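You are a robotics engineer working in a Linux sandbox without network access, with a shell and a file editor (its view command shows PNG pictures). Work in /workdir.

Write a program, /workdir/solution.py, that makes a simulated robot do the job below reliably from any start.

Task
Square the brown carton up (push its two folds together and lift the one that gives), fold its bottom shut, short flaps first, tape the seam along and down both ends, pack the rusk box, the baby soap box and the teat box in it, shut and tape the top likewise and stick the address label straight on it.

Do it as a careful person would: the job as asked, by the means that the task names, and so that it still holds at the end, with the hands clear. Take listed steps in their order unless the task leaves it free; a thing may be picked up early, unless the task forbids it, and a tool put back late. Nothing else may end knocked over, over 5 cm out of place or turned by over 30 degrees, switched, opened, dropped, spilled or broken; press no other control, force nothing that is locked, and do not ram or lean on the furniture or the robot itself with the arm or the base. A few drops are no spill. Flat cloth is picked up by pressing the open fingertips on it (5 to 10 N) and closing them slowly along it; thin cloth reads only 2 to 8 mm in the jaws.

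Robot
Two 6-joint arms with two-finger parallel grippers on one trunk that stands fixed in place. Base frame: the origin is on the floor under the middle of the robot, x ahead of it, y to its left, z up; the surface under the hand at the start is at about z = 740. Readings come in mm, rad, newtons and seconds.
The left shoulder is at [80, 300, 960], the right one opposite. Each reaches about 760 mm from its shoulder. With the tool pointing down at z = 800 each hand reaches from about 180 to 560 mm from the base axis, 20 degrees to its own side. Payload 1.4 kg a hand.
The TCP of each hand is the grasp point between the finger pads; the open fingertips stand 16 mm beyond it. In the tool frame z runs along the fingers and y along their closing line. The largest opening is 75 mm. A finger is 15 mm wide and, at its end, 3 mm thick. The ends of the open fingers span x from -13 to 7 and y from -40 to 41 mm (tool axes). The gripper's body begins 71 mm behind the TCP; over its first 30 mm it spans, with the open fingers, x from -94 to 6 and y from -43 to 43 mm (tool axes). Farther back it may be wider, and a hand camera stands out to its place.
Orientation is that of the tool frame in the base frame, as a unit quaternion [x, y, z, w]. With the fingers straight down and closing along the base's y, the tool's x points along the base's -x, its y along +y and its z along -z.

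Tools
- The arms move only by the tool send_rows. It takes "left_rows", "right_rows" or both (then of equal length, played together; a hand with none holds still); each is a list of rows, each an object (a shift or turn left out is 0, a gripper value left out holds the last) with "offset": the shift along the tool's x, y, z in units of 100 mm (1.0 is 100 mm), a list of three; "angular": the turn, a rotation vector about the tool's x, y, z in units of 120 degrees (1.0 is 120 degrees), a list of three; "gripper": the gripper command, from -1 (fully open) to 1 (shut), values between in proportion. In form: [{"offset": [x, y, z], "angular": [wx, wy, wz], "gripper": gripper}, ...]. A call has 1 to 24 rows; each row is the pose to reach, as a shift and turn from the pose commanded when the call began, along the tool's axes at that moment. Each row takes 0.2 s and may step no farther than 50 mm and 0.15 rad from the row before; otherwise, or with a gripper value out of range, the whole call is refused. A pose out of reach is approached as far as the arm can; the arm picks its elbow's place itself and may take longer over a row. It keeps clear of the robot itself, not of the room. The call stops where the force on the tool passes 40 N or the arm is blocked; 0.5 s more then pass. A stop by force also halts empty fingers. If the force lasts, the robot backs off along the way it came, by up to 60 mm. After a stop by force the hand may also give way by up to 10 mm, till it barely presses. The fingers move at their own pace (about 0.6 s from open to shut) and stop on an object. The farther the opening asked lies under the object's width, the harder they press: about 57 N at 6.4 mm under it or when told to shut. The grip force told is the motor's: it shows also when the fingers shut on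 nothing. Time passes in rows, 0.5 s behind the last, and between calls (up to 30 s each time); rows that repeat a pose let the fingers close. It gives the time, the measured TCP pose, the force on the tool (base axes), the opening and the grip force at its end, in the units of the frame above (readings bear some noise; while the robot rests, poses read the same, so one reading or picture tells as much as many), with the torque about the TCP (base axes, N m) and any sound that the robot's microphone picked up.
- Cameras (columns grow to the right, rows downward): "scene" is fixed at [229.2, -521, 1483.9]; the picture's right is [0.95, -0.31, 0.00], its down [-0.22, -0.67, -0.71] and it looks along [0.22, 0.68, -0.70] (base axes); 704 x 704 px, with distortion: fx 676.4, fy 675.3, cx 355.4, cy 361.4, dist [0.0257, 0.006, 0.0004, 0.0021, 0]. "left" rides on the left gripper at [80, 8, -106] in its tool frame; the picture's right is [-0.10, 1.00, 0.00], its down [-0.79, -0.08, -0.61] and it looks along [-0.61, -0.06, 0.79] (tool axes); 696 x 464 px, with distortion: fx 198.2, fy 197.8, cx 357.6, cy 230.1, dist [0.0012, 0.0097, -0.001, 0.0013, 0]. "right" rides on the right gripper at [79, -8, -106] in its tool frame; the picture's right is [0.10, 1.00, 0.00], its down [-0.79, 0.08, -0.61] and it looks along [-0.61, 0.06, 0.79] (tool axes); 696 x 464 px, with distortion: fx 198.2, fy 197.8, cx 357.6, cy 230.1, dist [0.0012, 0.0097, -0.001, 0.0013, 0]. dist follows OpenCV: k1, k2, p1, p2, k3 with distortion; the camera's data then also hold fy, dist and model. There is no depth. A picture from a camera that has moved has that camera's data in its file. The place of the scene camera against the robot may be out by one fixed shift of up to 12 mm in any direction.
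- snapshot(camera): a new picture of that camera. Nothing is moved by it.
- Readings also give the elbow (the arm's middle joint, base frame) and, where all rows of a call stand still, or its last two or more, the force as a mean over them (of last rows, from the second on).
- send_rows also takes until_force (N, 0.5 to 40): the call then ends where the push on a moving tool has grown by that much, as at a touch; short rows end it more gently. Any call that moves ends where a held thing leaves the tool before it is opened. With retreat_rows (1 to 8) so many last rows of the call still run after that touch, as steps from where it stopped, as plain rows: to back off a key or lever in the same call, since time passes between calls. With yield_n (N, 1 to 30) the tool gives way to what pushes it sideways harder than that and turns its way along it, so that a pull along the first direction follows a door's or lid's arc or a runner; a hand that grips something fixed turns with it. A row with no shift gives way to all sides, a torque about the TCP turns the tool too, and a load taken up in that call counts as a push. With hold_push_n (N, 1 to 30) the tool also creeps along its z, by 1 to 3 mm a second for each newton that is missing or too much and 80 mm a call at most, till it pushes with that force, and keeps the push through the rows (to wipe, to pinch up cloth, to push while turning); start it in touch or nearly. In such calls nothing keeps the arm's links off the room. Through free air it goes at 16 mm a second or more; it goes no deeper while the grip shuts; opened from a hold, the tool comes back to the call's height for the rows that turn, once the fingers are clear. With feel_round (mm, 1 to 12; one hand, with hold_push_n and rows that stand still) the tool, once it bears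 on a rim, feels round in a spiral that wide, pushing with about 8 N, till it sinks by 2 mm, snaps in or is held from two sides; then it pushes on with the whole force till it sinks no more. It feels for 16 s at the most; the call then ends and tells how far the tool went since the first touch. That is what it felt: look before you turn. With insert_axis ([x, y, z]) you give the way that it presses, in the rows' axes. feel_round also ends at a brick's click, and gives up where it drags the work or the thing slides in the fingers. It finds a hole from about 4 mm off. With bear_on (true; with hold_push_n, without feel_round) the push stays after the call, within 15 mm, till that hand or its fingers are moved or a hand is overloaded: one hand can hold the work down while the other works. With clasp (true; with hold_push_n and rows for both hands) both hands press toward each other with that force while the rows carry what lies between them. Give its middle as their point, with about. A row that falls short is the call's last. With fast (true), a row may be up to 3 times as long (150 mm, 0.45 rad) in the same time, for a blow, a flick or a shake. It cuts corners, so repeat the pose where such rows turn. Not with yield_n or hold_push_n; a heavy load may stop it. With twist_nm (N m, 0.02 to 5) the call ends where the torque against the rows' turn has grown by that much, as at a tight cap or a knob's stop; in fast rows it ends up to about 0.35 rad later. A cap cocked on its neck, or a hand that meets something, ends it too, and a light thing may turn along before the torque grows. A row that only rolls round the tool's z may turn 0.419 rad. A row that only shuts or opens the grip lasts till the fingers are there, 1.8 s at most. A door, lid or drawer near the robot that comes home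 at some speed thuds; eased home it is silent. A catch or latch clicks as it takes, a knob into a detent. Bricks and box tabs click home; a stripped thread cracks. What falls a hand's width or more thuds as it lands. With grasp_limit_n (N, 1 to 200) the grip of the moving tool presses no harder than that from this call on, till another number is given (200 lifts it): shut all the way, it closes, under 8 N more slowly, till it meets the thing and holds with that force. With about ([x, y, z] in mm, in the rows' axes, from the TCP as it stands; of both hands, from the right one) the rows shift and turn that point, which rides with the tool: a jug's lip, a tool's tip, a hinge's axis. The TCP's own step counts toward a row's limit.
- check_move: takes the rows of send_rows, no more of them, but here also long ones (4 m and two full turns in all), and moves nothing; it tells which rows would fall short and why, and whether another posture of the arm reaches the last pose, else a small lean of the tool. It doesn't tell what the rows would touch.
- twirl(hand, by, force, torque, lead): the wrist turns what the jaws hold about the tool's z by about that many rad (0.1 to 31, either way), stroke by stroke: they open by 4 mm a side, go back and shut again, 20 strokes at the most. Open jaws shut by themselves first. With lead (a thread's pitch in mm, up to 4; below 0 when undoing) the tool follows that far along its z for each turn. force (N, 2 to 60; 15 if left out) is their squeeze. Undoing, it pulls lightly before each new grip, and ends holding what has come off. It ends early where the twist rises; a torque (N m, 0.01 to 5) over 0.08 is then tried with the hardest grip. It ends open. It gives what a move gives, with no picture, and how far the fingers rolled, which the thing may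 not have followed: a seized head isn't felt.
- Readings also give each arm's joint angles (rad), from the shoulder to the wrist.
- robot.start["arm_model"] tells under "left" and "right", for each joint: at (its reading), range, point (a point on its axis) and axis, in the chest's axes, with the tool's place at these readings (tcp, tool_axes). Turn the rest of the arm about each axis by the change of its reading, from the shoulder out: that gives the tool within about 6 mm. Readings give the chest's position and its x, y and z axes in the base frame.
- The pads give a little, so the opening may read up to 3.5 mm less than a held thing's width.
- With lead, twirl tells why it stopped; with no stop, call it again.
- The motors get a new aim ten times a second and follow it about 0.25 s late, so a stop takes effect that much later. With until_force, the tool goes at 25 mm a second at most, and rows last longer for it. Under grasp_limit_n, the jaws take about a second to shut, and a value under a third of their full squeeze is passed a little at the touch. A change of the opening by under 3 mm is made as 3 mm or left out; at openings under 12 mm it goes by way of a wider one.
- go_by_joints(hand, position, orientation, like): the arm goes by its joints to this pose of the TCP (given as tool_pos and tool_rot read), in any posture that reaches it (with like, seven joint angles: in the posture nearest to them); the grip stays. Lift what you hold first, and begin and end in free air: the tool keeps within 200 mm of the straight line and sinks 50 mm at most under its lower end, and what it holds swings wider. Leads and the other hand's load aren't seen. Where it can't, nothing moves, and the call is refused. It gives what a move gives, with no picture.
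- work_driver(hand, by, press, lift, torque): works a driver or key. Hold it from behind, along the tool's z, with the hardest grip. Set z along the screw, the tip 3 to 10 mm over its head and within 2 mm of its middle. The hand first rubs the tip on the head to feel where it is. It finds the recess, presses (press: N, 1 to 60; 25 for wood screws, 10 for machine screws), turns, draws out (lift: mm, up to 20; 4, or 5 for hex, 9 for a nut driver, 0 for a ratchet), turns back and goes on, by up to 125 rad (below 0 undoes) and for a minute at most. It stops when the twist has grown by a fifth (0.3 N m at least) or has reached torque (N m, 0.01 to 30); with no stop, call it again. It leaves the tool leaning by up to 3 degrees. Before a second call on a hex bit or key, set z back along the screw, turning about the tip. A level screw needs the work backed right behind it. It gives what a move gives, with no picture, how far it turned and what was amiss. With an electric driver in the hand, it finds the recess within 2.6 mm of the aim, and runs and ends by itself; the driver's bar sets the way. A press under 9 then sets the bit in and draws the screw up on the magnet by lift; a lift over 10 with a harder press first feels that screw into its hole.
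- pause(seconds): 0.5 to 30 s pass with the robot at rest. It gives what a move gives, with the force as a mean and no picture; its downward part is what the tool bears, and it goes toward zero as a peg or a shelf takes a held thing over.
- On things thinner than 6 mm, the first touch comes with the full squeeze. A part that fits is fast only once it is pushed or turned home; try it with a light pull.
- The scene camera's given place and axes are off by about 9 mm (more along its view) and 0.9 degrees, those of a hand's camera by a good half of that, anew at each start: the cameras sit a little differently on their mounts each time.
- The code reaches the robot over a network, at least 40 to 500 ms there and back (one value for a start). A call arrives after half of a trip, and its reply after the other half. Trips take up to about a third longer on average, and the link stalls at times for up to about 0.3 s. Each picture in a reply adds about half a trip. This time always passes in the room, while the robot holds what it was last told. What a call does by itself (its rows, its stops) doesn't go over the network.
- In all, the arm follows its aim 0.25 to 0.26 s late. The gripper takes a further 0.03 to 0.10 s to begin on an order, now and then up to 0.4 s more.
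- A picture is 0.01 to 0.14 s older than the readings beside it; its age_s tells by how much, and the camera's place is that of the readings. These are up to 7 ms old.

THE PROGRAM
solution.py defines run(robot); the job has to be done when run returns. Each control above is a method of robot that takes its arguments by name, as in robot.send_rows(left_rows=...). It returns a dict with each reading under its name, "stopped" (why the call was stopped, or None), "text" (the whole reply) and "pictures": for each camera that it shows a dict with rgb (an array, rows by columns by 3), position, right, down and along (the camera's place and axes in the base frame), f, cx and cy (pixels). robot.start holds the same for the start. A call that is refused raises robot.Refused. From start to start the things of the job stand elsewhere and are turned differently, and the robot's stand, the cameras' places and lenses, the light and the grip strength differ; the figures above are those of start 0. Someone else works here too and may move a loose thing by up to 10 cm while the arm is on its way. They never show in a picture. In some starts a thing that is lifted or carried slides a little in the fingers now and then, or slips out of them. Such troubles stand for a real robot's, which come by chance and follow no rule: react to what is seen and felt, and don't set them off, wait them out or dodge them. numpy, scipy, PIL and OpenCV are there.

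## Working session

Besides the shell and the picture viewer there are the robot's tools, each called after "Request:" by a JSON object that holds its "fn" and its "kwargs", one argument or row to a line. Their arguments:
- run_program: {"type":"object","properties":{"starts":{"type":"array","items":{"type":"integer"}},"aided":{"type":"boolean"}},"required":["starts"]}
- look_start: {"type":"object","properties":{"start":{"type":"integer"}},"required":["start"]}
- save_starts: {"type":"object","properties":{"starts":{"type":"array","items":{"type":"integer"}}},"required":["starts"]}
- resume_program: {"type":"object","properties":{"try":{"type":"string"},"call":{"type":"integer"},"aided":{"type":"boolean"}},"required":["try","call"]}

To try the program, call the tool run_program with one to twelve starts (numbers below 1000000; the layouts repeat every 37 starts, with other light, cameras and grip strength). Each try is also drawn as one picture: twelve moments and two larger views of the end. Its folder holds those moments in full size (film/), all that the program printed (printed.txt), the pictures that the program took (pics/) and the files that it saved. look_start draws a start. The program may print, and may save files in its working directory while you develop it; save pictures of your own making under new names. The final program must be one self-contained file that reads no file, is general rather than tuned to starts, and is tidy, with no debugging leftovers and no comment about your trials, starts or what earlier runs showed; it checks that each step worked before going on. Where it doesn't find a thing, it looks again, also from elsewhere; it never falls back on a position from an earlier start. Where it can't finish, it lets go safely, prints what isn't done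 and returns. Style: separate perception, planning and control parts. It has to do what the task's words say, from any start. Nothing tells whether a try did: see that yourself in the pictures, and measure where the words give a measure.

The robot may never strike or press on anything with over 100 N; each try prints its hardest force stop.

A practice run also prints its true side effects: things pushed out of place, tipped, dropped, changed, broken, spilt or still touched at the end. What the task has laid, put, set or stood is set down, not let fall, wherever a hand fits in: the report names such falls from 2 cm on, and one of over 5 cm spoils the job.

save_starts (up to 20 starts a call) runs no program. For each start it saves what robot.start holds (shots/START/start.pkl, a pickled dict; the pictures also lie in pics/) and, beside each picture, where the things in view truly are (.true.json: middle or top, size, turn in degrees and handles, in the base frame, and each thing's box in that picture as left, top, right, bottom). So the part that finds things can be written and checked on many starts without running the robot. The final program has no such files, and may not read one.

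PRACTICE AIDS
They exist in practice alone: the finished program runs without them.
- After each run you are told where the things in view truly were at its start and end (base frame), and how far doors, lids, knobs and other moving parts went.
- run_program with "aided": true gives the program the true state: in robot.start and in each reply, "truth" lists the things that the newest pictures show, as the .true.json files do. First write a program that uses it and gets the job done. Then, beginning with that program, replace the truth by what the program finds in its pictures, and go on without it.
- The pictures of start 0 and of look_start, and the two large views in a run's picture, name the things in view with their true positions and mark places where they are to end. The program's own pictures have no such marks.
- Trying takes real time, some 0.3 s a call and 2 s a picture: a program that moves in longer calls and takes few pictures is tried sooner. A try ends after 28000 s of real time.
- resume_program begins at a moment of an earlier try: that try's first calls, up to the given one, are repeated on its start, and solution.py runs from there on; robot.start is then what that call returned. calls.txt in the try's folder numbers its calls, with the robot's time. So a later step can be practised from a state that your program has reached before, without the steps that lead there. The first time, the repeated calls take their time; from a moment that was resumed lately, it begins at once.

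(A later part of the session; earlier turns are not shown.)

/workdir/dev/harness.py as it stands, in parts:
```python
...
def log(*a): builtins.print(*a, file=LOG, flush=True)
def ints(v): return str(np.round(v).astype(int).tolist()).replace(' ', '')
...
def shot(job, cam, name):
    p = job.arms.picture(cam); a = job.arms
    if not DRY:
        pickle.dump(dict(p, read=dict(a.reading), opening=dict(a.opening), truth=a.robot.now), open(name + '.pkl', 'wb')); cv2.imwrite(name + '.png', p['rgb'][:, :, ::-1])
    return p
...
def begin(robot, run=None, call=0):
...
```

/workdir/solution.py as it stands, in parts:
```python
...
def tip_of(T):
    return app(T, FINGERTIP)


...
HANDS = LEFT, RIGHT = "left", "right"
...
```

```bash
cd /workdir && cat src/e_vision.py
```

```text
# -------------------------------------------------------------- perception

class View:
    """A hand camera's picture of a target point, with the balls that cover the robot, in the camera's frame."""

    def __init__(self, picture, calibration, reading, balls, target):
        self.rgb, self.hand, self.reading, self.target = picture["rgb"], calibration.hand, reading, target
        self.tone = cv2.GaussianBlur(np.log(self.rgb.astype(np.float32) + 20), (0, 0), 0.7)
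        self.given = pose(picture["position"], frame(picture["along"], picture["right"]))
        self.camera = calibration.camera(reading, self.given)
        self.centres, self.radii = app(inv(self.camera), balls[0]), balls[1]
        self.focal, self.middle = (picture["f"], picture.get("fy", picture["f"])), (picture["cx"], picture["cy"])
        self.distortion = picture.get("dist", np.zeros(5))

    def nudged(self, change):
        other = copy.copy(self)
        other.camera = nudged(self.camera, change)
        return other

    def pixels(self, points):
        x, y, depth = np.moveaxis(app(inv(self.camera), points), -1, 0)
        x, y = np.clip([x, y] / np.maximum(depth, 0.001), -3, 3)
        k1, k2, p1, p2, k3 = self.distortion
        r = x * x + y * y
        radial = 1 + r * (k1 + r * (k2 + r * k3))
        bent = [x * radial + 2 * p1 * x * y + p2 * (r + 2 * x * x), y * radial + p1 * (r + 2 * y * y) + 2 * p2 * x * y]
        return np.stack(bent, -1) * self.focal + self.middle

    def shows(self, points, blocks):
        """Which points are in the picture and behind neither the robot nor these blocks."""
        pixels = self.pixels(points)
        seen = ((pixels > 6) & (pixels < np.subtract(self.rgb.shape[1::-1], 7))).all(1)
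        seen[seen] = in_sight(self.camera[:3, 3], points[seen], blocks, (app(self.camera, self.centres), self.radii))
        return seen

    def sample(self, image, pixels):
        return cv2.remap(image, pixels.astype(np.float32), None, cv2.INTER_LINEAR, borderMode=cv2.BORDER_REPLICATE)

    def edge_profiles(self, ends, reach):
        """For pieces of line (pixels): their normals, and how clear an edge runs along each at each sideways offset."""
        normals = unit(ends[:, 1] - ends[:, 0]) @ [[0, 1], [-1, 0]]
        spots = np.linspace(ends[:, 0], ends[:, 1], 15, axis=1)[:, 1::2]
        pixels = spots[:, :, None] + normals[:, None, None] * np.arange(-reach - 1, reach + 1.1, 0.5)[:, None]
        tones = self.sample(self.tone, pixels.reshape(len(ends), -1, 2)).reshape(*pixels.shape[:3], 3).mean(1)
        steps = tones[:, 4:] - tones[:, :-4]
        steps = np.hypot(steps.mean(-1), 2 * steps.std(-1))
        peaks = steps >= cv2.dilate(steps, np.ones((1, 5)))
        return normals, peaks * steps ** 2 / (steps ** 2 + (0.02 + cv2.blur(steps, (25, 1))) ** 2)


def in_sight(eye, points, blocks, balls):
    """Which points no block or ball hides; many points are taken in portions, to spare memory."""
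    if len(points) > 2000:
        return np.concatenate([in_sight(eye, portion, blocks, balls) for portion in np.array_split(points, 2)])
    centres, radii = balls[0][0] - eye, balls[1]
    along = unit(points - eye) @ centres.T
    nearest = np.clip(along, 0, np.linalg.norm(points - eye, axis=1)[:, None])
    seen = ((centres ** 2).sum(1) + nearest * (nearest - 2 * along) > radii ** 2).all(1)
    for T, half in blocks:
        start, rays = app(inv(T), eye), (points - eye) @ T[:3, :3] + 1e-9
        inner = np.maximum(half - 0.6, 0.01) * np.sign(rays)
        seen &= np.maximum(((-inner - start) / rays).max(1), 0) >= np.minimum(((inner - start) / rays).min(1), 1)
    return seen


CUBE = np.array([(x, y, z) for x in (-1, 1) for y in (-1, 1) for z in (-1, 1)])
CUBE_EDGES = np.array([(a, b) for a in CUBE for b in CUBE if (a <= b).all() and (b - a).sum() == 2])


def edges_of(blocks):
    """The blocks' edges as pairs of ends, but for the very short ones."""
    return np.concatenate([app(T, CUBE_EDGES[(CUBE_EDGES[:, 1] - CUBE_EDGES[:, 0]) @ half > 5] * half) for T, half in blocks])


def pieces_of(lines, counts):
    """Cuts lines into so many pieces each."""
    index = np.arange(counts.sum()) - np.repeat(counts.cumsum() - counts, counts)
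    parts = (index[:, None] + (0, 1)) / np.repeat(counts, counts)[:, None]
    a, b = np.repeat(lines, counts, axis=0).transpose(1, 0, 2)
    return a[:, None] + (b - a)[:, None] * parts[..., None]


def fit_round(view, shape, screens, root, state, scatter):
    """One search for the state that lays a shape's lines on the picture's edges.

    root @ state gives the shape's numbers and, last, the camera's six; a priori the state is standard normal.
    The search starts from states strewn by 'scatter'.  It tells the best, its information matrix and its quality.
    """
    def projected(s):
        return view.nudged(root[-6:] @ s).pixels(pieces_of(shape(root[:-6] @ s)[0], counts))

    lines, blocks = shape(root[:-6] @ state)
    counts = 1 + (np.linalg.norm(lines[:, 1] - lines[:, 0], axis=1) / 16).astype(int)
    ends = projected(state)
    lengths = np.linalg.norm(ends[:, 1] - ends[:, 0], axis=1)
    used = view.nudged(root[-6:] @ state).shows(pieces_of(lines, counts).mean(1), blocks + screens) & (lengths > 1)
    if used.sum() < 8:
        return state, np.eye(len(state)), 0.0
    shifts = np.stack([(projected(state + step) - ends)[used].mean(1) * 100 for step in np.eye(len(state)) / 100], -1)
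    reach = int(8 + min(2.5 * scatter * np.median(np.linalg.norm(shifts, axis=-1)), 50))
    normals, edges = view.edge_profiles(ends[used], reach)
    slopes, worth = (shifts * normals[..., None]).sum(1), np.minimum(lengths[used] / 8, 1)
    rows, grid = np.arange(len(edges)), np.arange(-reach, reach + 0.1, 0.5)
    moves = np.random.default_rng(0).normal(size=(6 * reach - 47, len(state))) * scatter
    moves[0] = 0
    for width in np.geomspace(1 + reach / 10, 1, 10):
        kernel = np.exp(-((grid[:, None] - grid) / width) ** 2 / 2)
        mass = edges @ kernel + 1e-9
        at = np.clip(np.rint(2 * (moves @ slopes.T + reach)), 0, len(grid) - 1).astype(int)
        weights = (mass / (mass + 0.3))[rows, at] * worth / width ** 2 / 2
        information = (slopes.T * weights[:, None]) @ slopes + np.eye(len(state))
        pulls = (weights * (edges * grid @ kernel / mass)[rows, at]) @ slopes - state
        moves = np.linalg.solve(information, pulls[..., None])[..., 0]
    beyond_chance = mass - cv2.blur(mass, (25, 1))
    support = beyond_chance[rows, at] @ worth - ((state + moves) ** 2).sum(1) / 6
    best = support.argmax()
    return state + moves[best], information[best], support[best] / (worth.sum() + 2)


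def fit(view, shape, screens, doubt, scatter):
    """The numbers that lay a shape (a function of them, giving lines and blocks) on the picture, their covariance and quality."""
    values, vectors = np.linalg.eigh(doubt)
    root = (vectors * np.sqrt(np.abs(values)))[:, values > 1e-6]
    state = np.zeros(root.shape[1])
    for share in (1, 0.3, 0, 0):
        state, information, quality = fit_round(view, shape, screens, root, state, share * scatter)
    return root @ state, root @ np.linalg.solve(information, root.T), quality


def grain(image):
    """How clear an edge there is at each pixel, split by its direction into two signed parts."""
    dy, dx = np.gradient(np.atleast_3d(image), axis=(0, 1))
    power = (dx * dx + dy * dy).sum(-1)
    scale = power + cv2.blur(power, (11, 11)) + 0.0003
    return [cv2.GaussianBlur(part.sum(-1) / scale, (0, 0), 1) for part in (dx * dx - dy * dy, 2 * dx * dy)]


def tinted(tone, tint, brightness):
    hue, saturation, value = cv2.split(cv2.cvtColor(np.exp(tone) - 19, cv2.COLOR_RGB2HSV))
    (mid_hue, hue_range), (pale, strong), dim = tint
    return (abs(wrap(hue - mid_hue)) < hue_range) & (pale <= saturation) & (saturation < strong) & (value > dim * brightness)


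def likely_places(view, top, outline, tint, screens, span, turns, cell=3.0):
    """Shifts and turns of a level outline, last known at the pose top, that lay it on edges and on its own colour.

    A thing without a tint is as brown as the table, so for it the edges between browns count most.
    """
    def response(layer, pattern):
        return cv2.filter2D(layer.astype(np.float32), -1, pattern / np.maximum(pattern, 0).sum())[rim:-rim, rim:-rim]

    rim = int(np.linalg.norm(np.vstack(outline), axis=1).max() / cell) + 10
    ticks = np.arange(-span - rim * cell, span + rim * cell, cell)
    shifts = np.stack(np.meshgrid(ticks, ticks, 0.0), -1)[:, :, 0] + (view.target - top[:3, 3]) * (1, 1, 0)
    ground = top[:3, 3] + shifts
    seen = view.shows(ground.reshape(-1, 3), screens).reshape(ground.shape[:2])
    tone = view.sample(view.tone, view.pixels(ground))
    coloured = seen & tinted(tone, tint or BROWN, np.percentile(view.rgb.max(-1), 70))
    weight = 1 if tint else 0.25 + (cv2.blur(coloured.astype(np.float32), (11, 11)) > 0.75)
    layers = [part * seen * weight for part in grain(tone)]
    scores = []
    for turn in turns:
        mask = np.zeros((2 * rim + 1,) * 2, np.float32)
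        for polygon in outline:
            corners = rim + (polygon @ (rot(Z, turn) @ top[:3, :3]).T)[:, :2] / cell
            cv2.fillPoly(mask, [np.rint(16 * corners).astype(np.int32)], 1, shift=4)
        mask = cv2.GaussianBlur(mask, (0, 0), 0.8)
        edges = sum(cv2.filter2D(layer.astype(np.float32), -1, pattern) for layer, pattern in zip(layers, grain(mask)))
        if tint:
            colour = np.maximum(response(coloured, mask - cv2.GaussianBlur(mask, (0, 0), 6)) - 0.15, 0) * (response(seen, mask) > 0.75)
        else:
            colour = response(coloured, mask) > 0.5
        scores.append(edges[rim:-rim, rim:-rim] * colour)
    scores = np.array(scores)
    peaks = np.argwhere((scores == maximum_filter(scores, (3, 9, 9))) & (scores > max(0.4 * scores.max(), 0)))
    best = sorted(peaks, key=lambda at: -scores[tuple(at)])
    return [np.r_[shifts[rim + row, rim + column], 0, 0, turns[i]] for i, row, column in best]


def tape_probes(line, normal):
    """Rows of points along a line on the carton: two on the tape, and one on each side of it."""
    return np.linspace(*line, 12)[:, None] + np.outer((-5, 5, -50, 50), Y) + normal


def tape_cover(view, C, line, normal, screens=()):
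    """The share of a line on the carton at C that is seen to be more orange than the card on both sides."""
    points = app(C, tape_probes(line, normal))
    tones = view.sample(view.tone, view.pixels(points))
    # The first measure holds in any shade, the second under any sheen.
    orange = np.stack([tones @ ORANGE, np.log(np.maximum(np.exp(tones) @ (2, -1, -1), 1))], -1)
    covered = (orange[:, :2].min(1) > np.median(orange[:, 2:], 0).max(0) + 0.08).any(1)
    return (covered & view.shows(points[:, 0], [shut_block(C), *screens])).mean()


GUN_HANDLE, GUN_HUB = (-86.5, -17.5, 1), (37.5, 10, 24.7)
GUN_BLUE = [rectangle(GUN_HANDLE, 131, 26), circle(GUN_HUB, 37)]
GUN_RINGS = np.concatenate([np.stack([ring, np.roll(ring, 1, 0)], 1) for ring in (circle(GUN_HUB, 37), circle(GUN_HUB, 54))])


def rigid_shape(name, T):
    """A function that gives, for a change of a thing's pose, its lines and the blocks of its own that may hide them."""
    def shape(change):
        blocks = [(nudged(T, change) @ at, half) for at, half in parts]
        return np.concatenate([edges_of(blocks), app(nudged(T, change), rings)]), blocks

    parts, rings = [block(np.eye(4), SIZES[name])], np.zeros((0, 2, 3))
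    if name == "gun":
        parts, rings = [block(pose(GUN_HANDLE), (129, 21.3, 26))], GUN_RINGS
    if name == "label":
        parts.append(block(pose((30.5, 0, -38.5)), (104, 117, 73)))
    return shape


def carton_shape(carton):
    """The same for the carton, without the hinges of flaps that stand straight and the seams of those that are shut."""
    def shape(change):
        blocks = carton.nudged(change).panels()
        return edges_of(blocks)[plain], blocks

    ends = app(inv(carton.pose), edges_of(carton.panels()))
    inner = (abs(ends.mean(1)[:, :2]) < (HALF_LENGTH - 8, HALF_WIDTH - 2.5)).all(1)
    plain = np.ones(len(ends), bool)
    for end, straight in (1, max(carton.flaps.values()) < 25), (-1, carton.other_end_open):
        plain &= ~((abs(ends[..., 2] - end * HALF_HEIGHT) < 6).all(1) & (straight | inner))
    return shape


TINTS = {"label": ((0, 181), (0, 0.3), 0.5),            # hue and its range, saturation from and to, least brightness
         "stuck label": ((0, 181), (0, 0.25), 0.5),
         "rusk box": ((30, 12), (0.63, 1), 0.9),
         "baby soap box": ((350, 22), (0.15, 0.5), 0.9),
         "teat box": ((176, 25), (0.22, 1), 0.3),
         "gun": ((216, 16), (0.3, 1), 0.3)}
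BROWN = ((29, 14), (0.28, 0.75), 0)
ORANGE = (1, 0, -1)
CAMERA_PLACE, LINE_OF_SIGHT = np.array([80, 0, -106]), rot(Y, -14) @ Z
CAMERA_NOISE = np.array([1.6, 1.6, 1.6, 0.3, 0.3, 0.3])
GOOD_FIT = {"carton": 0.18, "gun": 0.28, "label": 0.28, "stuck label": 0.33, **dict.fromkeys(GOODS, 0.25)}
OUT_OF_SIGHT = (-50000, 0, TABLE)
MOST_TURN = {"gun": 180, **dict.fromkeys(GOODS, 90)}
TABLE_PARTS = (LEFT, 350, 330), (LEFT, 450, 260), (LEFT, 450, 0), (RIGHT, 400, -130), (RIGHT, 380, -430), (RIGHT, 100, -540)
LEAP_COST = 0.05        # how much better a fit has to be where a thing is not expected
TAPE_WORTH = 0.15, 0.06, 0.06       # how much it counts for a fit that it has tape on the seam and on each end
# How far a thing may lie from where it is sought: shift and turn, then a carton's skew and flaps.
ANYWHERE = (150, 150, 0, 0, 0, 60)
LOOSE = (9, 9, 0, 0, 0, 4)
LYING = (9, 9, 2, 0, 0, 4, 7, 1, 1, 0, 1)
OPEN = (*LOOSE, 5, 3, 3, 3, 3)
BENT = (*LOOSE, 4, 9, 9, 9, 9)
AJAR = (5, 5, 0, 0, 0, 2.5, 2, 0, 0, 8, 8)
SHUT = (*LOOSE, 1.5)


class Eyes:
    """Finds things with the hand cameras.  One Kalman filter holds the doubt about them and about both arms."""

    def __init__(self, arms):
        self.arms, self.room = arms, arms.room
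        sizes = {LEFT: 15, RIGHT: 15, "carton": 11, **dict.fromkeys(TINTS, 6)}
        self.slots = dict(zip(sizes, np.split(np.arange(sum(sizes.values())), np.cumsum([*sizes.values()]))))
        self.doubt = np.zeros((sum(sizes.values()),) * 2)

    def distrust(self, name, spread):
        slot = self.slots[name]
        self.doubt[slot], self.doubt[:, slot] = 0, 0
        self.doubt[slot[:len(spread)], slot[:len(spread)]] = np.square(spread)

    def view(self, hand, target):
        arms = self.arms
        picture, parts = arms.picture(hand), []
        for h in HANDS:
            balls = hand_balls(arms.opening[h])
            balls[:, 3] = np.maximum(balls[:, 3], 5 - 0.11 * balls[:, 2])
            parts.append(arm_balls(h, joints(h, arms.read[h]), balls[balls[:, 0] < 8] if h == hand else balls))
        return View(picture, arms.calibration[hand], arms.reading[hand], [np.hstack(part) for part in zip(*parts)], target)

    def pose_of(self, name):
        return self.room.carton.pose if name == "carton" else self.room.things[name][0]

    def shape(self, name):
        return carton_shape(self.room.carton) if name == "carton" else rigid_shape(name, self.pose_of(name))

    def extent(self, name):
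        """Points spread over a thing."""
        points = self.shape(name)(np.zeros(11))[0].reshape(-1, 3)
        return points[np.unique(np.rint(points / 30), axis=0, return_index=True)[1]]

    def screens(self, name):
        """The blocks that may hide a thing."""
        others = [other for other in (*GOODS, "gun", "feeder", "stand") if other != {"label": "feeder"}.get(name, name)]
        carton = self.room.carton.panels() if self.room.carton and name != "carton" else []
        return carton + [self.room.things[other] for other in others if other in self.room.things]

    def places(self, view, name, span, turn):
        """Changes that take a thing to where the picture seems to show it."""
        if name == "gun":
            top, outline = raised(self.pose_of(name), 18), GUN_BLUE
        else:
            corners = self.shape(name)(np.zeros(11))[0].reshape(-1, 3)
            corners = corners[corners[:, 2] > corners[:, 2].max() - 12]
            middle, size, yaw = cv2.minAreaRect(corners[:, :2].astype(np.float32))
            top, outline = pose((*middle, np.percentile(corners[:, 2], 75)), rot(Z, yaw)), [rectangle(0, *size)]
        turns = np.arange(-turn, turn + 1, 5 if name == "carton" or turn < 10 else 10)
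        leaps = likely_places(view, top, outline, TINTS.get(name), self.screens(name), span, turns)
        if name == "carton" and self.room.carton.skew > 80:
            others = np.array([self.pose_of(other)[:3, 3] for other in TINTS if other in self.room.things])
            return [leap for leap in leaps if Obstacles({name: block(nudged(top, leap), (*size, 200))})(others).min() > 0][:9]
        return leaps[:5]

    def match(self, view, name, span=0, turn=0, scatter=1.0):
        """Fits a thing to a picture, searching so far round its target; tells the quality, the changes and the doubt left."""
        def merit(change, _, quality, leap):
            if name == "carton" and self.room.carton.taped:
                C = nudged(self.pose_of(name), leap[:6] + change[:6])
                quality += sum(worth * tape_cover(view.nudged(change[-6:]), C, *line[1:]) for line, worth in zip(TAPE_LINES, TAPE_WORTH))
            return quality - LEAP_COST * leap.any()

        calibration, slot, shape = self.arms.calibration[view.hand], self.slots[name], self.shape(name)
        view.camera = calibration.camera(view.reading, view.given)
        effect = np.zeros((len(slot) + 6, len(self.doubt)))
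        effect[:-6, slot] = np.eye(len(slot))
        effect[-6:, self.slots[view.hand]] = np.transpose([
            10 * change_from(view.camera, calibration.nudged(step).camera(view.reading, view.given)) for step in np.eye(15) / 10])
        prior = effect @ self.doubt @ effect.T + np.diag(np.r_[np.zeros(len(slot)), CAMERA_NOISE ** 2])
        leaps = [np.pad(leap, (0, len(slot) - 6)) for leap in [np.zeros(6)] + (self.places(view, name, span, turn) if span else [])]
        fits = [(*fit(view, lambda change: shape(leap + change), self.screens(name), prior, scatter), leap) for leap in leaps]
        change, posterior, quality, leap = max(fits, key=lambda found: merit(*found))
        sight_note(self, view, name, fits)
        gain = self.doubt @ effect.T @ np.linalg.pinv(prior, 1e-9, hermitian=True)
        changes = gain @ change
        changes[slot] += leap
        return quality - LEAP_COST * leap.any(), changes, self.doubt - gain @ (prior - posterior) @ gain.T

    def sight(self, views, name, span=0, turn=0, scatter=1.0):
        """Searches pictures for a thing, so far round their targets, and learns from the best fit; tells if it was seen."""
        quality, changes, doubt = max((self.match(view, name, span, turn, scatter) for view in views), key=lambda found: found[0])
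        if quality < GOOD_FIT[name]:
            return False
        self.doubt = doubt
        for other, slot in self.slots.items():
            if other in HANDS:
                self.arms.recalibrate(other, self.arms.calibration[other].nudged(changes[slot]))
            elif other == "carton" and self.room.carton:
                vars(self.room.carton).update(vars(self.room.carton.nudged(changes[slot])))
            elif other in self.room.things:
                self.room.place(other, nudged(self.pose_of(other), changes[slot]))
        return True

    def viewpoints(self, hand, points, name, normal):
        """Free and reachable poses from which the hand's camera sees these points well, good and near ones first."""
        def worth(T):
            x, y, z = (app(inv(T), points) - CAMERA_PLACE).T
            eye = app(T, CAMERA_PLACE)
            free = (x < 0.12 * z) & (-x < 0.55 * z + np.minimum(abs(y), 0.5 * z)) & (abs(y) < 1.1 * z)
            return (free * in_sight(eye, points, screens, clearance.other_arm) * (unit(eye - points) @ normal)).mean()

        arms, middle = self.arms, points.mean(0)
        clearance, screens = arms.clearance(hand), self.screens(name)
        least = 190 + 0.7 * np.linalg.norm(points - middle, axis=1).max()
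        turns = [aimed(tilt, yaw, roll) for tilt in (6, 20, 34, 48) for yaw in range(-150, 181, 30) for roll in range(-160, 161, 40)]
        for further in ((0, 80), (-40, 40), (-80, -60, -20)):
            poses = [put(middle, R, CAMERA_PLACE + LINE_OF_SIGHT * (least + more)) for R in turns for more in further]
            poses = [(worth(T), T) for T in poses if is_easy(hand, T) and (clearance(joints(hand, T)) > clearance.wanted).all()]
            enough = max([0.2] + [0.85 * value for value, _ in poses])
            poses = [(stride(hand, T, arms.aim[hand]) / 4000 - value, T) for value, T in poses if value > enough]
            if len(poses) > 1:
                break
        return [T for _, T in sorted(poses, key=lambda rated: rated[0])]

    def views(self, hand, points, name, count, here=False, normal=Z):
        """Pictures of these points: the first from near by, each further one from as different a posture as there is."""
        used, middle = [], middle_of(points)
        if here:
            yield self.view(hand, middle)
        poses = self.viewpoints(hand, points, name, normal)
        for _ in poses[:count]:
            used.append(max(poses, key=lambda T: min([stride(hand, T, U) for U in used], default=0)))
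            try:
                self.arms.travel(hand, used[-1], jaws=0)
            except Trouble:
                if hand in self.arms.held:
                    raise
            yield self.view(hand, middle)

    def find(self, name, hand, spread=LOOSE, here=False):
        """Looks round a thing's last place, from several sides till a picture bears out where it is; tells its pose."""
        for view in self.views(hand, self.extent(name), name, 5, here):
            before = self.pose_of(name)
            self.distrust(name, spread)
            seen = self.sight([view], name, 140, MOST_TURN.get(name, 30))
            self.distrust(name, ())
            if seen and near(before, self.pose_of(name), 22, 0.2):
                return self.pose_of(name)
        raise Trouble(f"the {name} is not to be seen")

    def tell_apart(self, states):
        """Takes the carton to be in that one of these states (pose, skew) which best fits a few pictures."""
        def quality(state):
            carton.pose, carton.skew = state
            return sum(self.match(view, "carton", 160, 40)[0] for view in views)

        carton, views = self.room.carton, list(self.views(LEFT, self.extent("carton"), "carton", 3))
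        self.distrust("carton", LYING)
        log('apart', [round(100 * quality(state)) for state in states])
        carton.pose, carton.skew = max(states, key=quality)
        self.find("carton", LEFT, LYING if abs(carton.skew) > 5 else SHUT)

    def is_in_place(self, name, hand, spread=LOOSE):
        """Tells from one picture, taken where the hand is, whether a thing is still where it was found."""
        self.distrust(name, spread)
        quality, changes, _ = self.match(self.view(hand, middle_of(self.extent(name))), name, 120, 5)
        self.distrust(name, ())
        place_note(self, name, hand, quality, changes[self.slots[name]])
        return DRY or quality > GOOD_FIT[name] and np.linalg.norm(changes[self.slots[name]][:2]) < 10

    def looks_white(self, name, hand):
        """Tells from one picture, taken where the hand is, whether a label's place is lighter than its surroundings."""
        view = self.view(hand, self.pose_of(name)[:3, 3])
        points = app(self.pose_of(name), LATTICE * SIZES[name] / 3)
        log('white', np.median(view.sample(view.tone, view.pixels(points[None]))) - np.median(view.tone))
        return np.median(view.sample(view.tone, view.pixels(points[None]))) > np.median(view.tone) - 0.05

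    def gun_hub(self):
        """The pixels that the blue hub of the held tape gun fills in the right hand's camera."""
        hub = app(self.arms.read[RIGHT] @ inv(self.arms.held[RIGHT].grip), GUN_HUB)
        view = self.view(RIGHT, hub)
        patches = cv2.connectedComponents((view.tone @ ORANGE < 0.05).astype(np.uint8))[1]
        column, row = view.pixels(hub).astype(int)
        return patches == patches[row, column]

    def sees_tape(self, hand, line, normal):
        """Tells if tape covers a line on the carton; less is asked of the ends, which are seen only at a slant."""
        C, enough = self.room.carton.pose, 0.9 if normal[2] else 0.8
        for view in self.views(hand, app(C, tape_probes(line, normal)).reshape(-1, 3), None, 3, normal=C[:3, :3] @ unit(normal + Z)):
            tape_note(self, view, tape_cover(view, C, line, normal))
            if DRY or tape_cover(view, C, line, normal, self.screens(None)) > enough:
                return True
        return False

    def discover(self, views, name):
        """Searches pictures for a thing whose place is not yet known; the flat carton lies along the table, as the label does."""
        if name == "carton" and "label" not in self.room.things:
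            return False
        self.room.lay_out(name, pose(OUT_OF_SIGHT, self.pose_of("label")[:3, :3] if name == "carton" else np.eye(3)))
        self.distrust(name, ANYWHERE)
        seen = self.sight(views, name, 230, {**MOST_TURN, "label": 60, "carton": 25}[name], 0.06)
        if not seen:
            self.room.take_out(name)
        return seen

    def learn(self, views, names):
        """Fits known things to pictures, the clearest fits first, since each steadies the calibration for the next."""
        pairs = [(view, name) for view in views for name in names]
        for view, name in sorted(pairs, key=lambda pair: -self.match(*pair, scatter=1.5)[0]):
            self.sight([view], name, scatter=1.5)

    def survey(self, count):
        """Finds all things in so many pictures of each part of the table, and calibrates the arms by looking at them."""
        views = []
        for hand in HANDS[::-1]:
            self.distrust(hand, Calibration.SPREAD)
            self.arms.park(hand)
        for hand, out, aside in TABLE_PARTS:
            self.arms.park(OTHER[hand])
            views += self.views(hand, np.vstack([circle((out, aside, TABLE), radius) for radius in (100, 200)]), None, count)
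        found = [name for name in THINGS if self.discover(views, name)]
        self.learn(views, found)
        if len(found) < len(THINGS):
            raise Trouble("not found: " + ", ".join(name for name in THINGS if name not in found))
        self.room.furnish()
        for hand in HANDS[::-1]:
            self.arms.park(OTHER[hand])
            targets = ("carton", 3), ("label" if hand == LEFT else "gun", 2)
            self.learn([view for name, looks in targets for view in self.views(hand, self.extent(name), name, looks)], THINGS)
        for name in THINGS:
            self.distrust(name, ())
```

View /workdir/runs/137_start821631/film.png

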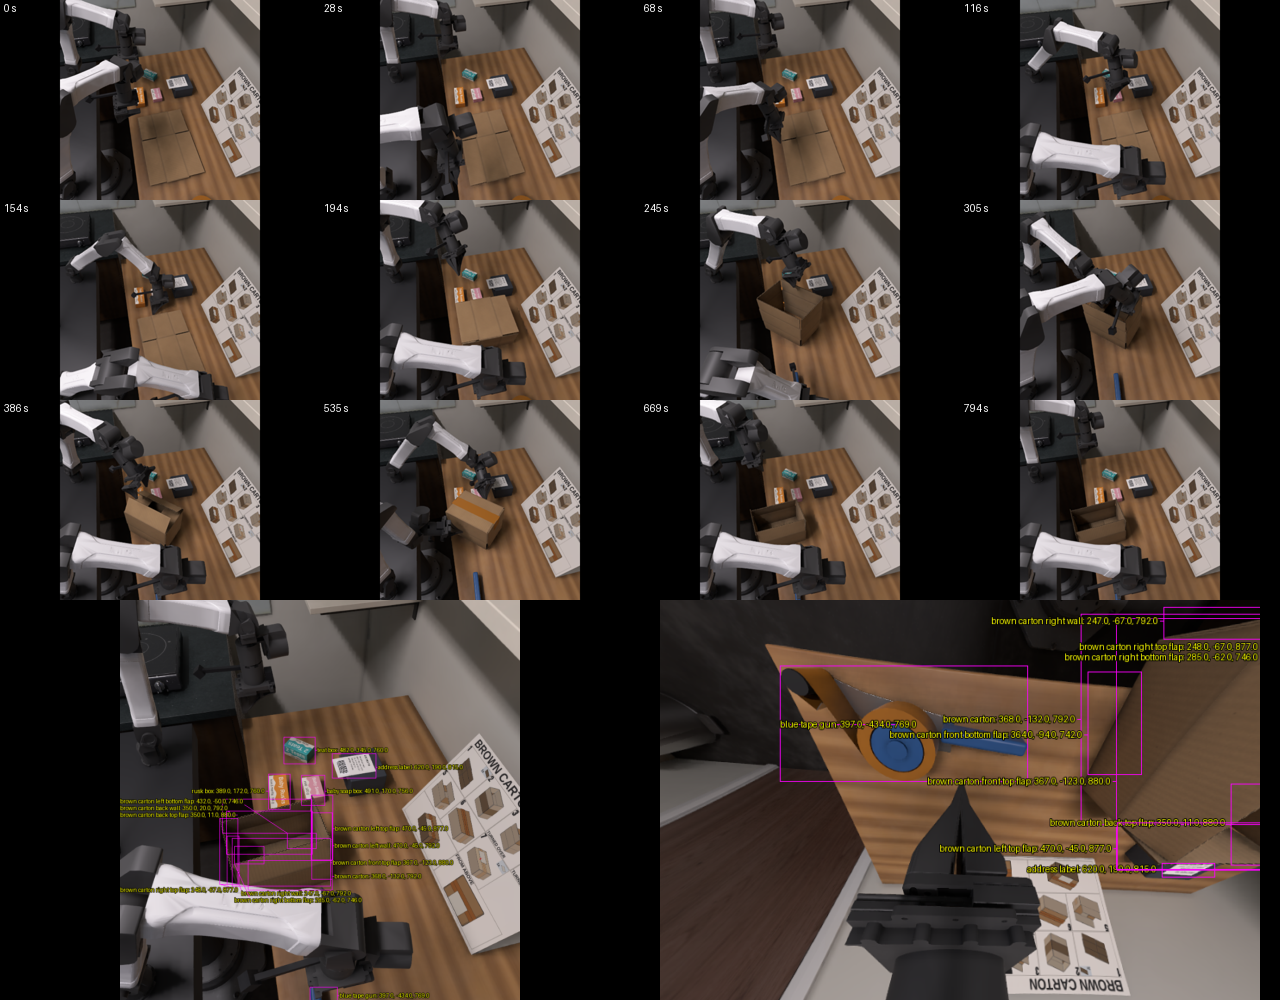

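```bash
cd /workdir && awk 'NR>=232 && NR<=292' runs/137_start821631/calls.txt | cut -c1-170; ls runs/137_start821631/film; ls runs/137_start821631/pics | tail -60 | tr '\n' ' '
```

```text
232 540.6 s send_rows
233 543.3 s send_rows
234 545.5 s send_rows
235 547.6 s send_rows
236 549.6 s send_rows
237 551.6 s send_rows
238 553.1 s send_rows
239 555.0 s send_rows
240 556.6 s send_rows
241 561.2 s send_rows
242 561.6 s snapshot
243 568.0 s send_rows
244 568.4 s snapshot
245 570.5 s send_rows
246 575.3 s send_rows
247 575.7 s snapshot
248 577.8 s send_rows
249 579.3 s send_rows
250 580.7 s send_rows
251 581.8 s send_rows
252 583.1 s send_rows
253 584.5 s send_rows
254 586.6 s send_rows
255 588.8 s send_rows
256 590.9 s send_rows
257 593.6 s send_rows
258 596.1 s send_rows
259 598.9 s send_rows
260 601.6 s send_rows
261 604.9 s send_rows
262 605.3 s snapshot
263 611.2 s send_rows
264 613.3 s send_rows
265 613.7 s snapshot
266 616.5 s send_rows
267 617.0 s snapshot
268 626.0 s send_rows
269 626.4 s snapshot
270 633.0 s send_rows
271 634.5 s send_rows
272 634.9 s snapshot
273 638.1 s send_rows
274 638.5 s snapshot
275 643.8 s send_rows
276 644.2 s snapshot
277 646.5 s send_rows
278 646.9 s snapshot
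279 656.5 s send_rows
280 656.9 s snapshot
281 662.8 s send_rows
282 663.2 s snapshot
283 669.5 s send_rows
284 669.9 s snapshot
285 672.8 s send_rows
286 673.2 s snapshot
287 676.1 s send_rows
288 676.5 s snapshot
289 679.0 s send_rows
290 680.5 s send_rows
291 681.7 s send_rows
292 685.8 s send_rows
00_0s.png
01_28s.png
02_68s.png
03_116s.png
04_154s.png
05_194s.png
06_245s.png
07_305s.png
08_386s.png
09_535s.png
10_669s.png
11_794s.png
288_left.json 288_left.png 304_left.json 304_left.png 307_left.json 307_left.png 309_left.json 309_left.png 311_left.json 311_left.png 315_left.json 315_left.png 317_left.json 317_left.png 319_left.json 319_left.png 321_left.json 321_left.png 323_left.json 323_left.png 325_left.json 325_left.png 328_left.json 328_left.png 330_left.json 330_left.png 332_left.json 332_left.png 338_left.json 338_left.png 340_left.json 340_left.png 342_left.json 342_left.png 345_left.json 345_left.png 347_left.json 347_left.png 349_left.json 349_left.png 351_left.json 351_left.png 353_left.json 353_left.png 358_left.json 358_left.png 360_left.json 360_left.png 363_left.json 363_left.png 365_left.json 365_left.png 367_left.json 367_left.png 369_left.json 369_left.png 371_left.json 371_left.png 373_left.json 373_left.png 
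```

```bash
cd /workdir && cat src/f_zlayout.py; cat dev/logs.sh; cat trial.py
```

```text
# ---------------------------------------- planning: where the work is done

def best_on_grid(middle, margins, enough, shifts, turns):
    """The place round a middle one that leaves most room, up to enough; margins(place) yields distances to spare."""
    def cost(change):
        return np.linalg.norm(change * (1, 1, 1, 3, 3, 3)) / 30

    best, place = -np.inf, middle
    for change in sorted(np.array([(x, y, 0, 0, 0, turn) for x in shifts for y in shifts for turn in turns]), key=cost):
        least, T = enough, nudged(middle, change)
        if least - cost(change) <= best:
            break
        for spare in margins(T):
            least = min(least, spare)
            if least - cost(change) <= best:
                break
        else:
            best, place = least - cost(change), T
    return place


def best_place(handiest, margins, enough=12, turns=range(-45, 46, 5)):
    rough = best_on_grid(handiest, margins, enough, range(-150, 151, 15), turns)
    layout_note(best_on_grid(rough, margins, enough, range(-12, 13, 4), (0,)), margins)
    return best_on_grid(rough, margins, enough, range(-12, 13, 4), (0,))


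def best_touch(hand, touches, way, blocks, enough=np.inf):
    """Of the ways to touch the carton, the first that leaves the arm enough room, or most, while the carton goes this way."""
    return max(touches, key=lambda T: min(margin(hand, [C @ T for C in way], blocks, opening=0), enough))


def bulk(C):
    """The space that the standing carton takes."""
    return block(raised(shadow(C), 125), (2 * END, 2 * (HALF_WIDTH + CARD), 250))


def shut_block(C):
    return block(C, (2 * END, 2 * (HALF_WIDTH + CARD), 2 * TOP))


def opening_space(F):
    """The space that the flat carton needs to be opened."""
    return block(F @ pose((0, -65, 80)), (2 * (HALF_HEIGHT + FLAP), 400, 160))


class Layout:
    """The places for the stages of the job, each as near to where the arms work best as this room allows."""

    def __init__(self, room):
        self.room, self.gun_found = room, room.things["gun"][0]
        self.fixed = {name: b for name, b in room.things.items() if name not in (*GOODS, "gun", "table")}
        self.fixed["label"] = block(room.things["label"][0], (*SIZES["label"][:2], 20))
        self.flat = footing(room.carton)
        if not self.can_open(self.flat):
            self.flat = best_place(pose((400, -45, TABLE)), self.opening_margins, 16)
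        self.packing = best_place(carton_pose((360, -42), 185, False), self.packing_margins)
        self.bottom = best_place(carton_pose((435, -45), 138, True), self.turning_margins)
        self.standing = best_place(self.bottom, self.standing_margins)
        self.top = best_place(carton_pose((465, -72), 138, False), self.closing_margins)
        self.reserved = {"standing": bulk(self.standing), "bottom": bulk(self.bottom), "packing": bulk(self.packing)}
        self.gun_rest = best_place(pose((400, -440, self.gun_found[2, 3]), rot(Z, -95)), self.gun_margins, 20)
        self.gun_home = best_place(self.gun_found, self.home_margins, 18)

    def on_table(self, T, length, width):
        """How far a rectangle lies inside the table's front edge."""
        return app(inv(self.fixed["label"][0]) @ T, rectangle(0, length, width))[:, 0].min() - TABLE_EDGE

    def can_open(self, F):
        return distance(opening_space(F), {"stand": self.fixed["stand"]}) > 12 and abs(heading(F[:3, 0])) < 25

    def opening_margins(self, F):
        C = lying_pose(F, 90)
        yield self.on_table(F, 64, 220)
        yield distance(opening_space(F), self.fixed)
        yield margin(RIGHT, [fold_lift(F, 0, 40), fold_lift(F, 90), fold_lift(F, 138)], self.fixed)
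        yield margin(LEFT, [fold_stop(F, 3, 0), backed(roof_hook(C, 0), 45), roof_hook(C, TIPPED)], self.fixed)

    def packing_margins(self, C):
        yield self.on_table(C, 70, 70)
        yield distance(bulk(C), self.fixed)

    def standing_margins(self, C):
        yield distance(bulk(C), self.fixed) - 12
        yield margin(LEFT, [backed(roof_pinch(C), 45), near_short_pinch(C, -4)], self.fixed)
        way = way_onto_top(lying_pose(self.flat, 90), C)
        yield margin(LEFT, [*map(roof_pinch, way[2:])], self.fixed) + 6
        swept = dict(enumerate(panel for stage in way for panel in Carton(stage, True).panels()))
        yield from (distance(self.fixed[name], swept) for name in ("feeder", "label"))

    def closing_margins(self, C):
        yield self.on_table(C, 170, 110)
        yield distance(bulk(C), self.fixed) - 12
        rollers = [(seam_path(s)[0], seam_nose(s)) for s in (-128, -40, 105, TAPE_END)] + [TAPE_STANDOFF, *TAPE_CUT]
        yield margin(RIGHT, [gun_at(C, *roller) @ GUN_WORK_GRIP for roller in rollers], self.fixed, load_balls("gun", GUN_WORK_GRIP))
        left_arm = arm_balls(LEFT, joints(LEFT, side_hold(C)), hand_balls(0))[0][0]
        yield cdist([app(gun_at(C, *roller), GUN_BUTT) for roller in rollers], left_arm).min() - 62
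        pinches = [long_pinch(C, "far long", HANDED_OVER), long_pinch(C, "near long", 80)]
        yield margin(LEFT, [*pinches, backed(pinches[0], 36), near_short_pinch(C, -10), near_short_push(C, 163), side_hold(C)], self.fixed)
        yield margin(RIGHT, [far_short_pinch(C, 10), far_short_fork(C, 90), far_long_press(C, 45, 45)], self.fixed)

    def way_to_packing(self, C):
        """The carton goes there low, unless it has to pass over the feeder."""
        free = min(distance(bulk(between(C, self.packing, f)), self.fixed) for f in (0.15, 0.3, 0.5)) > 15
        return way_onto_wall(self.packing, C, 20 if free else 90)

    def turning_margins(self, C):
        yield from self.closing_margins(C)
        way = [C @ pose(-20 * Y), *self.way_to_packing(C)]
        yield max(margin(RIGHT, [stage @ T for stage in way], self.fixed) for T in wall_touches(C, -10 * Z, -Y))

    def labelling_margins(self, C):
        L, S, shut = self.fixed["label"][0], C @ LABEL_SPOT, shut_block(C)
        yield self.on_table(C, 170, 110)
        yield distance(shut, self.fixed) + 15
        yield margin(LEFT, [label_pinch(L), backed(label_pinch(L), 50), *peeling_way(L)], {"carton": shut}, opening=46)
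        yield margin(LEFT, [label_hold(S, 100), label_hold(S, 9), backed(label_hold(S, 9), 90)], self.fixed)
        yield margin(RIGHT, [label_dab(S @ pose(-50 * Y), 100, 60), label_dab(S, -45)], self.fixed)

    def gun_margins(self, G):
        yield self.on_table(G, *SIZES["gun"][:2])
        yield distance(block(G, SIZES["gun"]), {**self.fixed, **self.reserved, "top": bulk(self.top)})
        yield margin(RIGHT, [raised(G @ grip, height) for grip in (GUN_CARRY_GRIP, GUN_WORK_GRIP) for height in (0, 80)], self.fixed)

    def room_by_stand(self, T):
        return margin(RIGHT, [raised(T, height) for height in (0, 20, 40, 60)], {"stand": self.fixed["stand"]}, opening=GUN_JAWS)

    def home_margins(self, G):
        shift, turn = gap(G, self.gun_found)
        yield 50 - max(shift, 130 * turn)
        yield self.room_by_stand(G @ GUN_CARRY_GRIP)

    def is_in_the_way(self, name):
        return distance(self.room.things[name], {**self.reserved, "flat": opening_space(self.flat)}) < 6

    def aside(self, held):
        """A place out of the way for the box in the left hand, if possible one that an upright hand reaches."""
        def margins(T):
            yield 3 * self.on_table(T, *size[:2]) + 30
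            yield distance(block(T, size), {**things, **self.reserved, "flat": opening_space(self.flat)})
            grip = inv(T) @ eased(LEFT, T @ held.grip)
            yield 25 - 60 * gap(grip, held.grip)[1]
            yield self.room_to_grip(held.name, T, grip)

        size, things = GOODS[held.name], self.room.blocks(but=("table",))
        return best_place(pose((600, 260, held.origin[2, 3]), held.origin[:3, :3]), margins, 15)

    def room_to_grip(self, name, T, grip):
        return margin(LEFT, [T @ grip, eased(LEFT, backed(T @ grip, 80))], self.room.blocks(but=(name, "table")), opening=75)

    def best_grip(self, name, T):
        """The left hand's grip on a box at T, with the fingers as upright as there is room for."""
        def worth(angles):
            room = self.room_to_grip(name, T, box_grip(GOODS[name], *angles))
            return min(room, 8) + min(room, 25) / 8 - abs(angles[1]) / 8 - abs(angles[2]) / 3

        return box_grip(GOODS[name], *max(product((0, 180), (0, -6, 6), (0, -4, 4)), key=worth))

    def in_the_open(self, name):
        """A place with room to grip a box, and where to bear on the box to slide it there without rolling it over."""
        def margins(T):
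            yield 3 * self.on_table(T, *size[:2])
            yield from (distance(block(between(start, T, f), size), things) / f for f in (1, 0.6, 0.3))
            yield max(self.room_to_grip(name, T, box_grip(size, turn)) for turn in (0, 180))

        size, start, things = GOODS[name], self.room.things[name][0], self.room.blocks(but=(name, "table"))
        goal = best_place(start, margins, 18, turns=(0,))
        return goal, Z * size[2] / 2 - 8 * unit(app(inv(start), goal[:3, 3]) + X)
#!/bin/bash
# logs.sh [RUN]: logs of all starts of a run, sightings of one picture on one line
n=${1:-$(ls /workdir/runs | sort -V | tail -1 | cut -d_ -f1)}
for d in /workdir/runs/${n}_start*; do echo "# $(basename $d)"; awk '{ if ($1 ~ /^@/ && $1==p) {$1="";$2="";$3=""; sub(/^ +/,""); printf " | %s",$0} else {printf "\n%s",$0; p=$1} } END {print ""}' $d/log.txt | grep -v '^$' | grep -E "${2:-.}"; tail -4 $d/printed.txt; done
def trial(robot):
    job = begin(robot, '134_start575634', 266); a = job.arms
    a.command, a.aim, a.adrift = dict(a.reading), dict(a.read), set(HANDS)
    try: job.eyes.find("carton", RIGHT, SHUT)
    except Trouble as e: log('T', e)
    job.back_off(); job.is_retry = True
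    job.turn_over(); note(job, 'end')
    stages(job, "pack the rusk", "pack the rusk")
```

```bash
cd /workdir && cat > trial.py <<'EOF'
def trial(robot):
    job = begin(robot); a = job.arms
    for cam in ('scene', 'left', 'right'): shot(job, cam, 'k_' + cam)
    T = a.robot.truth
    for h in HANDS: log(h, 'tip', ints(tip_of(a.reading[h])), 'z', a.reading[h][:3, 2].round(2).tolist())
    for k, t in T.items():
        if 'wall' in k or k == 'brown carton' or 'top flap' in k: log(k, ints(t['centre']), t.get('yaw'), t.get('tilt'), t.get('now'))
EOF
for f in src/[a-h]_*.py dev/harness.py trial.py; do cat $f; echo; echo; done > solution.py
```

```text
(no output)
```

Request:
{"fn": "resume_program", "kwargs": {
  "try": "137_start821631",
  "call": 251,
  "aided": true
}}

```text
start 821631: the program ran to its end; ended at 584 s after 3 calls; force stops 0; side effects: carton is still touched; carton back is still touched; picture: runs/138_start821631/film.png
truly, at the start (base frame, mm): brown carton middle [483.0, -65.0, 742.0], turned -89.0 degrees; rusk box middle [389.0, 172.0, 760.0], turned -94.0 degrees; brown carton inside top [439.0, -66.0, 818.0], turned -89.0 degrees; baby soap box middle [491.0, 170.0, 756.0], turned -90.0 degrees; teat box middle [482.0, 345.0, 760.0], turned 137.0 degrees; address label middle [620.0, 190.0, 815.0], turned -90.0 degrees; brown carton left bottom flap middle [398.0, -32.0, 748.0], turned to 0.0 degrees (shut 90.0, open 0.0); brown carton front bottom flap middle [394.0, -67.0, 742.0], turned to 0.0 degrees (shut 90.0, open 0.0); brown carton back bottom flap middle [397.0, -217.0, 751.0], turned to 0.0 degrees (shut 90.0, open 0.0); brown carton left wall middle [483.0, -30.0, 748.0], turned to 2.0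 degrees (shut 90.0, open 0.0); brown carton right bottom flap middle [402.0, -252.0, 744.0], turned to -0.0 degrees (shut 90.0, open 0.0); brown carton back wall middle [486.0, -215.0, 751.0], turned to 178.0 degrees (shut 90.0, open 0.0); brown carton right wall middle [487.0, -250.0, 744.0], turned to 2.0 degrees (shut 90.0, open 0.0); brown carton left top flap middle [567.0, -28.0, 748.0], turned to 0.0 degrees (shut 90.0, open 0.0); brown carton front top flap middle [572.0, -63.0, 742.0], turned to 0.0 degrees (shut 90.0, open 0.0); label feeder middle [646.0, 190.0, 777.0], turned -90.0 degrees
truly, at the end (base frame, mm): brown carton middle [369.0, -118.0, 853.0], turned 95.0 degrees; rusk box middle [389.0, 172.0, 760.0], turned -94.0 degrees; baby soap box middle [491.0, 170.0, 756.0], turned -90.0 degrees; teat box middle [482.0, 345.0, 760.0], turned 137.0 degrees; address label middle [620.0, 190.0, 815.0], turned -90.0 degrees; brown carton back wall middle [356.0, 35.0, 854.0], turned to 91.6 degrees (shut 90.0, open 0.0); brown carton front top flap middle [280.0, -125.0, 853.0], turned to 0.7 degrees (shut 90.0, open 0.0); brown carton back top flap middle [268.0, 28.0, 854.0], turned to 0.3 degrees (shut 90.0, open 0.0); brown carton front bottom flap middle [416.0, -76.0, 854.0], turned to 90.2 degrees (shut 90.0, open 0.0); brown carton back bottom flap middle [410.0, 1.0, 853.0], turned to 90.2 degrees (shut 90.0, open 0.0); brown carton left bottom flap middle [409.0, -41.0, 927.0], turned to 89.9 degrees (shut 90.0, open 0.0); brown carton left wall middle [363.0, -44.0, 965.0], turned to 88.4 degrees (shut 90.0, open 0.0); brown carton left top flap middle [278.0, -51.0, 965.0], turned to 0.0 degrees (shut 90.0, open 0.0); brown carton right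 wall middle [362.0, -38.0, 742.0], turned to 88.4 degrees (shut 90.0, open 0.0); brown carton right top flap middle [278.0, -46.0, 742.0], turned to 0.0 degrees (shut 90.0, open 0.0); blue tape gun middle [397.0, -434.0, 769.0], turned -95.0 degrees
truly, parts that move: brown carton left bottom flap turns from 90 (shut) to 0 (open) degrees: 0 at the start, -9.4 to 158.5 on the way, 89.9 at the end; brown carton front bottom flap turns from 90 (shut) to 0 (open) degrees: 0 at the start, 0 to 90.3 on the way, 90.2 at the end; brown carton back bottom flap turns from 90 (shut) to 0 (open) degrees: 0 at the start, -2.2 to 90.3 on the way, 90.2 at the end; brown carton left wall turns from 90 (shut) to 0 (open) degrees: 2 at the start, 2 to 135 on the way, 88.4 at the end; brown carton right bottom flap turns from 90 (shut) to 0 (open) degrees: -0 at the start, -0 to 90 on the way, 89.9 at the end; brown carton back wall turns from 90 (shut) to 0 (open) degrees: 178 at the start, 45 to 178 on the way, 91.6 at the end; brown carton right wall turns from 90 (shut) to 0 (open) degrees: 2 at the start, 2 to 135 on the way, 88.4 at the end; brown carton left top flap turns from 90 (shut) to 0 (open) degrees: 0 at the start, 0 to 0 on the way, 0 at the end
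```

Request:
{"fn": "resume_program", "kwargs": {
  "try": "137_start821631",
  "call": 254,
  "aided": true
}}

```text
start 821631: the program ran to its end; ended at 589 s after 3 calls; force stops 0; side effects: carton back top is still touched; carton front top is still touched; picture: runs/139_start821631/film.png
truly, at the start (base frame, mm): brown carton middle [483.0, -65.0, 742.0], turned -89.0 degrees; rusk box middle [389.0, 172.0, 760.0], turned -94.0 degrees; brown carton inside top [439.0, -66.0, 818.0], turned -89.0 degrees; baby soap box middle [491.0, 170.0, 756.0], turned -90.0 degrees; teat box middle [482.0, 345.0, 760.0], turned 137.0 degrees; address label middle [620.0, 190.0, 815.0], turned -90.0 degrees; brown carton left bottom flap middle [398.0, -32.0, 748.0], turned to 0.0 degrees (shut 90.0, open 0.0); brown carton front bottom flap middle [394.0, -67.0, 742.0], turned to 0.0 degrees (shut 90.0, open 0.0); brown carton back bottom flap middle [397.0, -217.0, 751.0], turned to 0.0 degrees (shut 90.0, open 0.0); brown carton left wall middle [483.0, -30.0, 748.0], turned to 2.0 degrees (shut 90.0, open 0.0); brown carton right bottom flap middle [402.0, -252.0, 744.0], turned to -0.0 degrees (shut 90.0, open 0.0); brown carton back wall middle [486.0, -215.0, 751.0], turned to 178.0 degrees (shut 90.0, open 0.0); brown carton right wall middle [487.0, -250.0, 744.0], turned to 2.0 degrees (shut 90.0, open 0.0); brown carton left top flap middle [567.0, -28.0, 748.0], turned to 0.0 degrees (shut 90.0, open 0.0); brown carton front top flap middle [572.0, -63.0, 742.0], turned to 0.0 degrees (shut 90.0, open 0.0); label feeder middle [646.0, 190.0, 777.0], turned -90.0 degrees
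truly, at the end (base frame, mm): brown carton middle [363.0, -118.0, 792.0], turned -176.0 degrees; rusk box middle [389.0, 172.0, 760.0], turned -94.0 degrees; baby soap box middle [491.0, 170.0, 756.0], turned -90.0 degrees; teat box middle [482.0, 345.0, 760.0], turned 137.0 degrees; address label middle [620.0, 190.0, 815.0], turned -90.0 degrees; brown carton front top flap middle [362.0, -114.0, 881.0], turned to 6.1 degrees (shut 90.0, open 0.0); brown carton back top flap middle [348.0, 30.0, 881.0], turned to 7.1 degrees (shut 90.0, open 0.0); brown carton right top flap middle [244.0, -50.0, 877.0], turned to 1.2 degrees (shut 90.0, open 0.0); brown carton back wall middle [347.0, 35.0, 792.0], turned to 91.6 degrees (shut 90.0, open 0.0); brown carton left top flap middle [467.0, -33.0, 877.0], turned to -0.1 degrees (shut 90.0, open 0.0); brown carton right wall middle [243.0, -49.0, 792.0], turned to 88.4 degrees (shut 90.0, open 0.0); brown carton front bottom flap middle [360.0, -80.0, 742.0], turned to 90.2 degrees (shut 90.0, open 0.0); brown carton back bottom flap middle [350.0, -3.0, 742.0], turned to 90.2 degrees (shut 90.0, open 0.0); brown carton right bottom flap middle [281.0, -46.0, 746.0], turned to 89.9 degrees (shut 90.0, open 0.0); brown carton left wall middle [466.0, -33.0, 792.0], turned to 88.4 degrees (shut 90.0, open 0.0); brown carton left bottom flap middle [428.0, -37.0, 746.0], turned to 89.9 degrees (shut 90.0, open 0.0)
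truly, parts that move: brown carton left bottom flap turns from 90 (shut) to 0 (open) degrees: 0 at the start, 0 to 89.9 on the way, 89.9 at the end; brown carton front bottom flap turns from 90 (shut) to 0 (open) degrees: 0 at the start, 0 to 90.2 on the way, 90.2 at the end; brown carton back bottom flap turns from 90 (shut) to 0 (open) degrees: 0 at the start, 0 to 90.2 on the way, 90.2 at the end; brown carton left wall turns from 90 (shut) to 0 (open) degrees: 2 at the start, 2 to 88.4 on the way, 88.4 at the end; brown carton right bottom flap turns from 90 (shut) to 0 (open) degrees: -0 at the start, -0 to 89.9 on the way, 89.9 at the end; brown carton back wall turns from 90 (shut) to 0 (open) degrees: 178 at the start, 91.6 to 178 on the way, 91.6 at the end; brown carton right wall turns from 90 (shut) to 0 (open) degrees: 2 at the start, 2 to 88.4 on the way, 88.4 at the end; brown carton left top flap turns from 90 (shut) to 0 (open) degrees: 0 at the start, -0.1 to 0 on the way, -0.1 at the end
```

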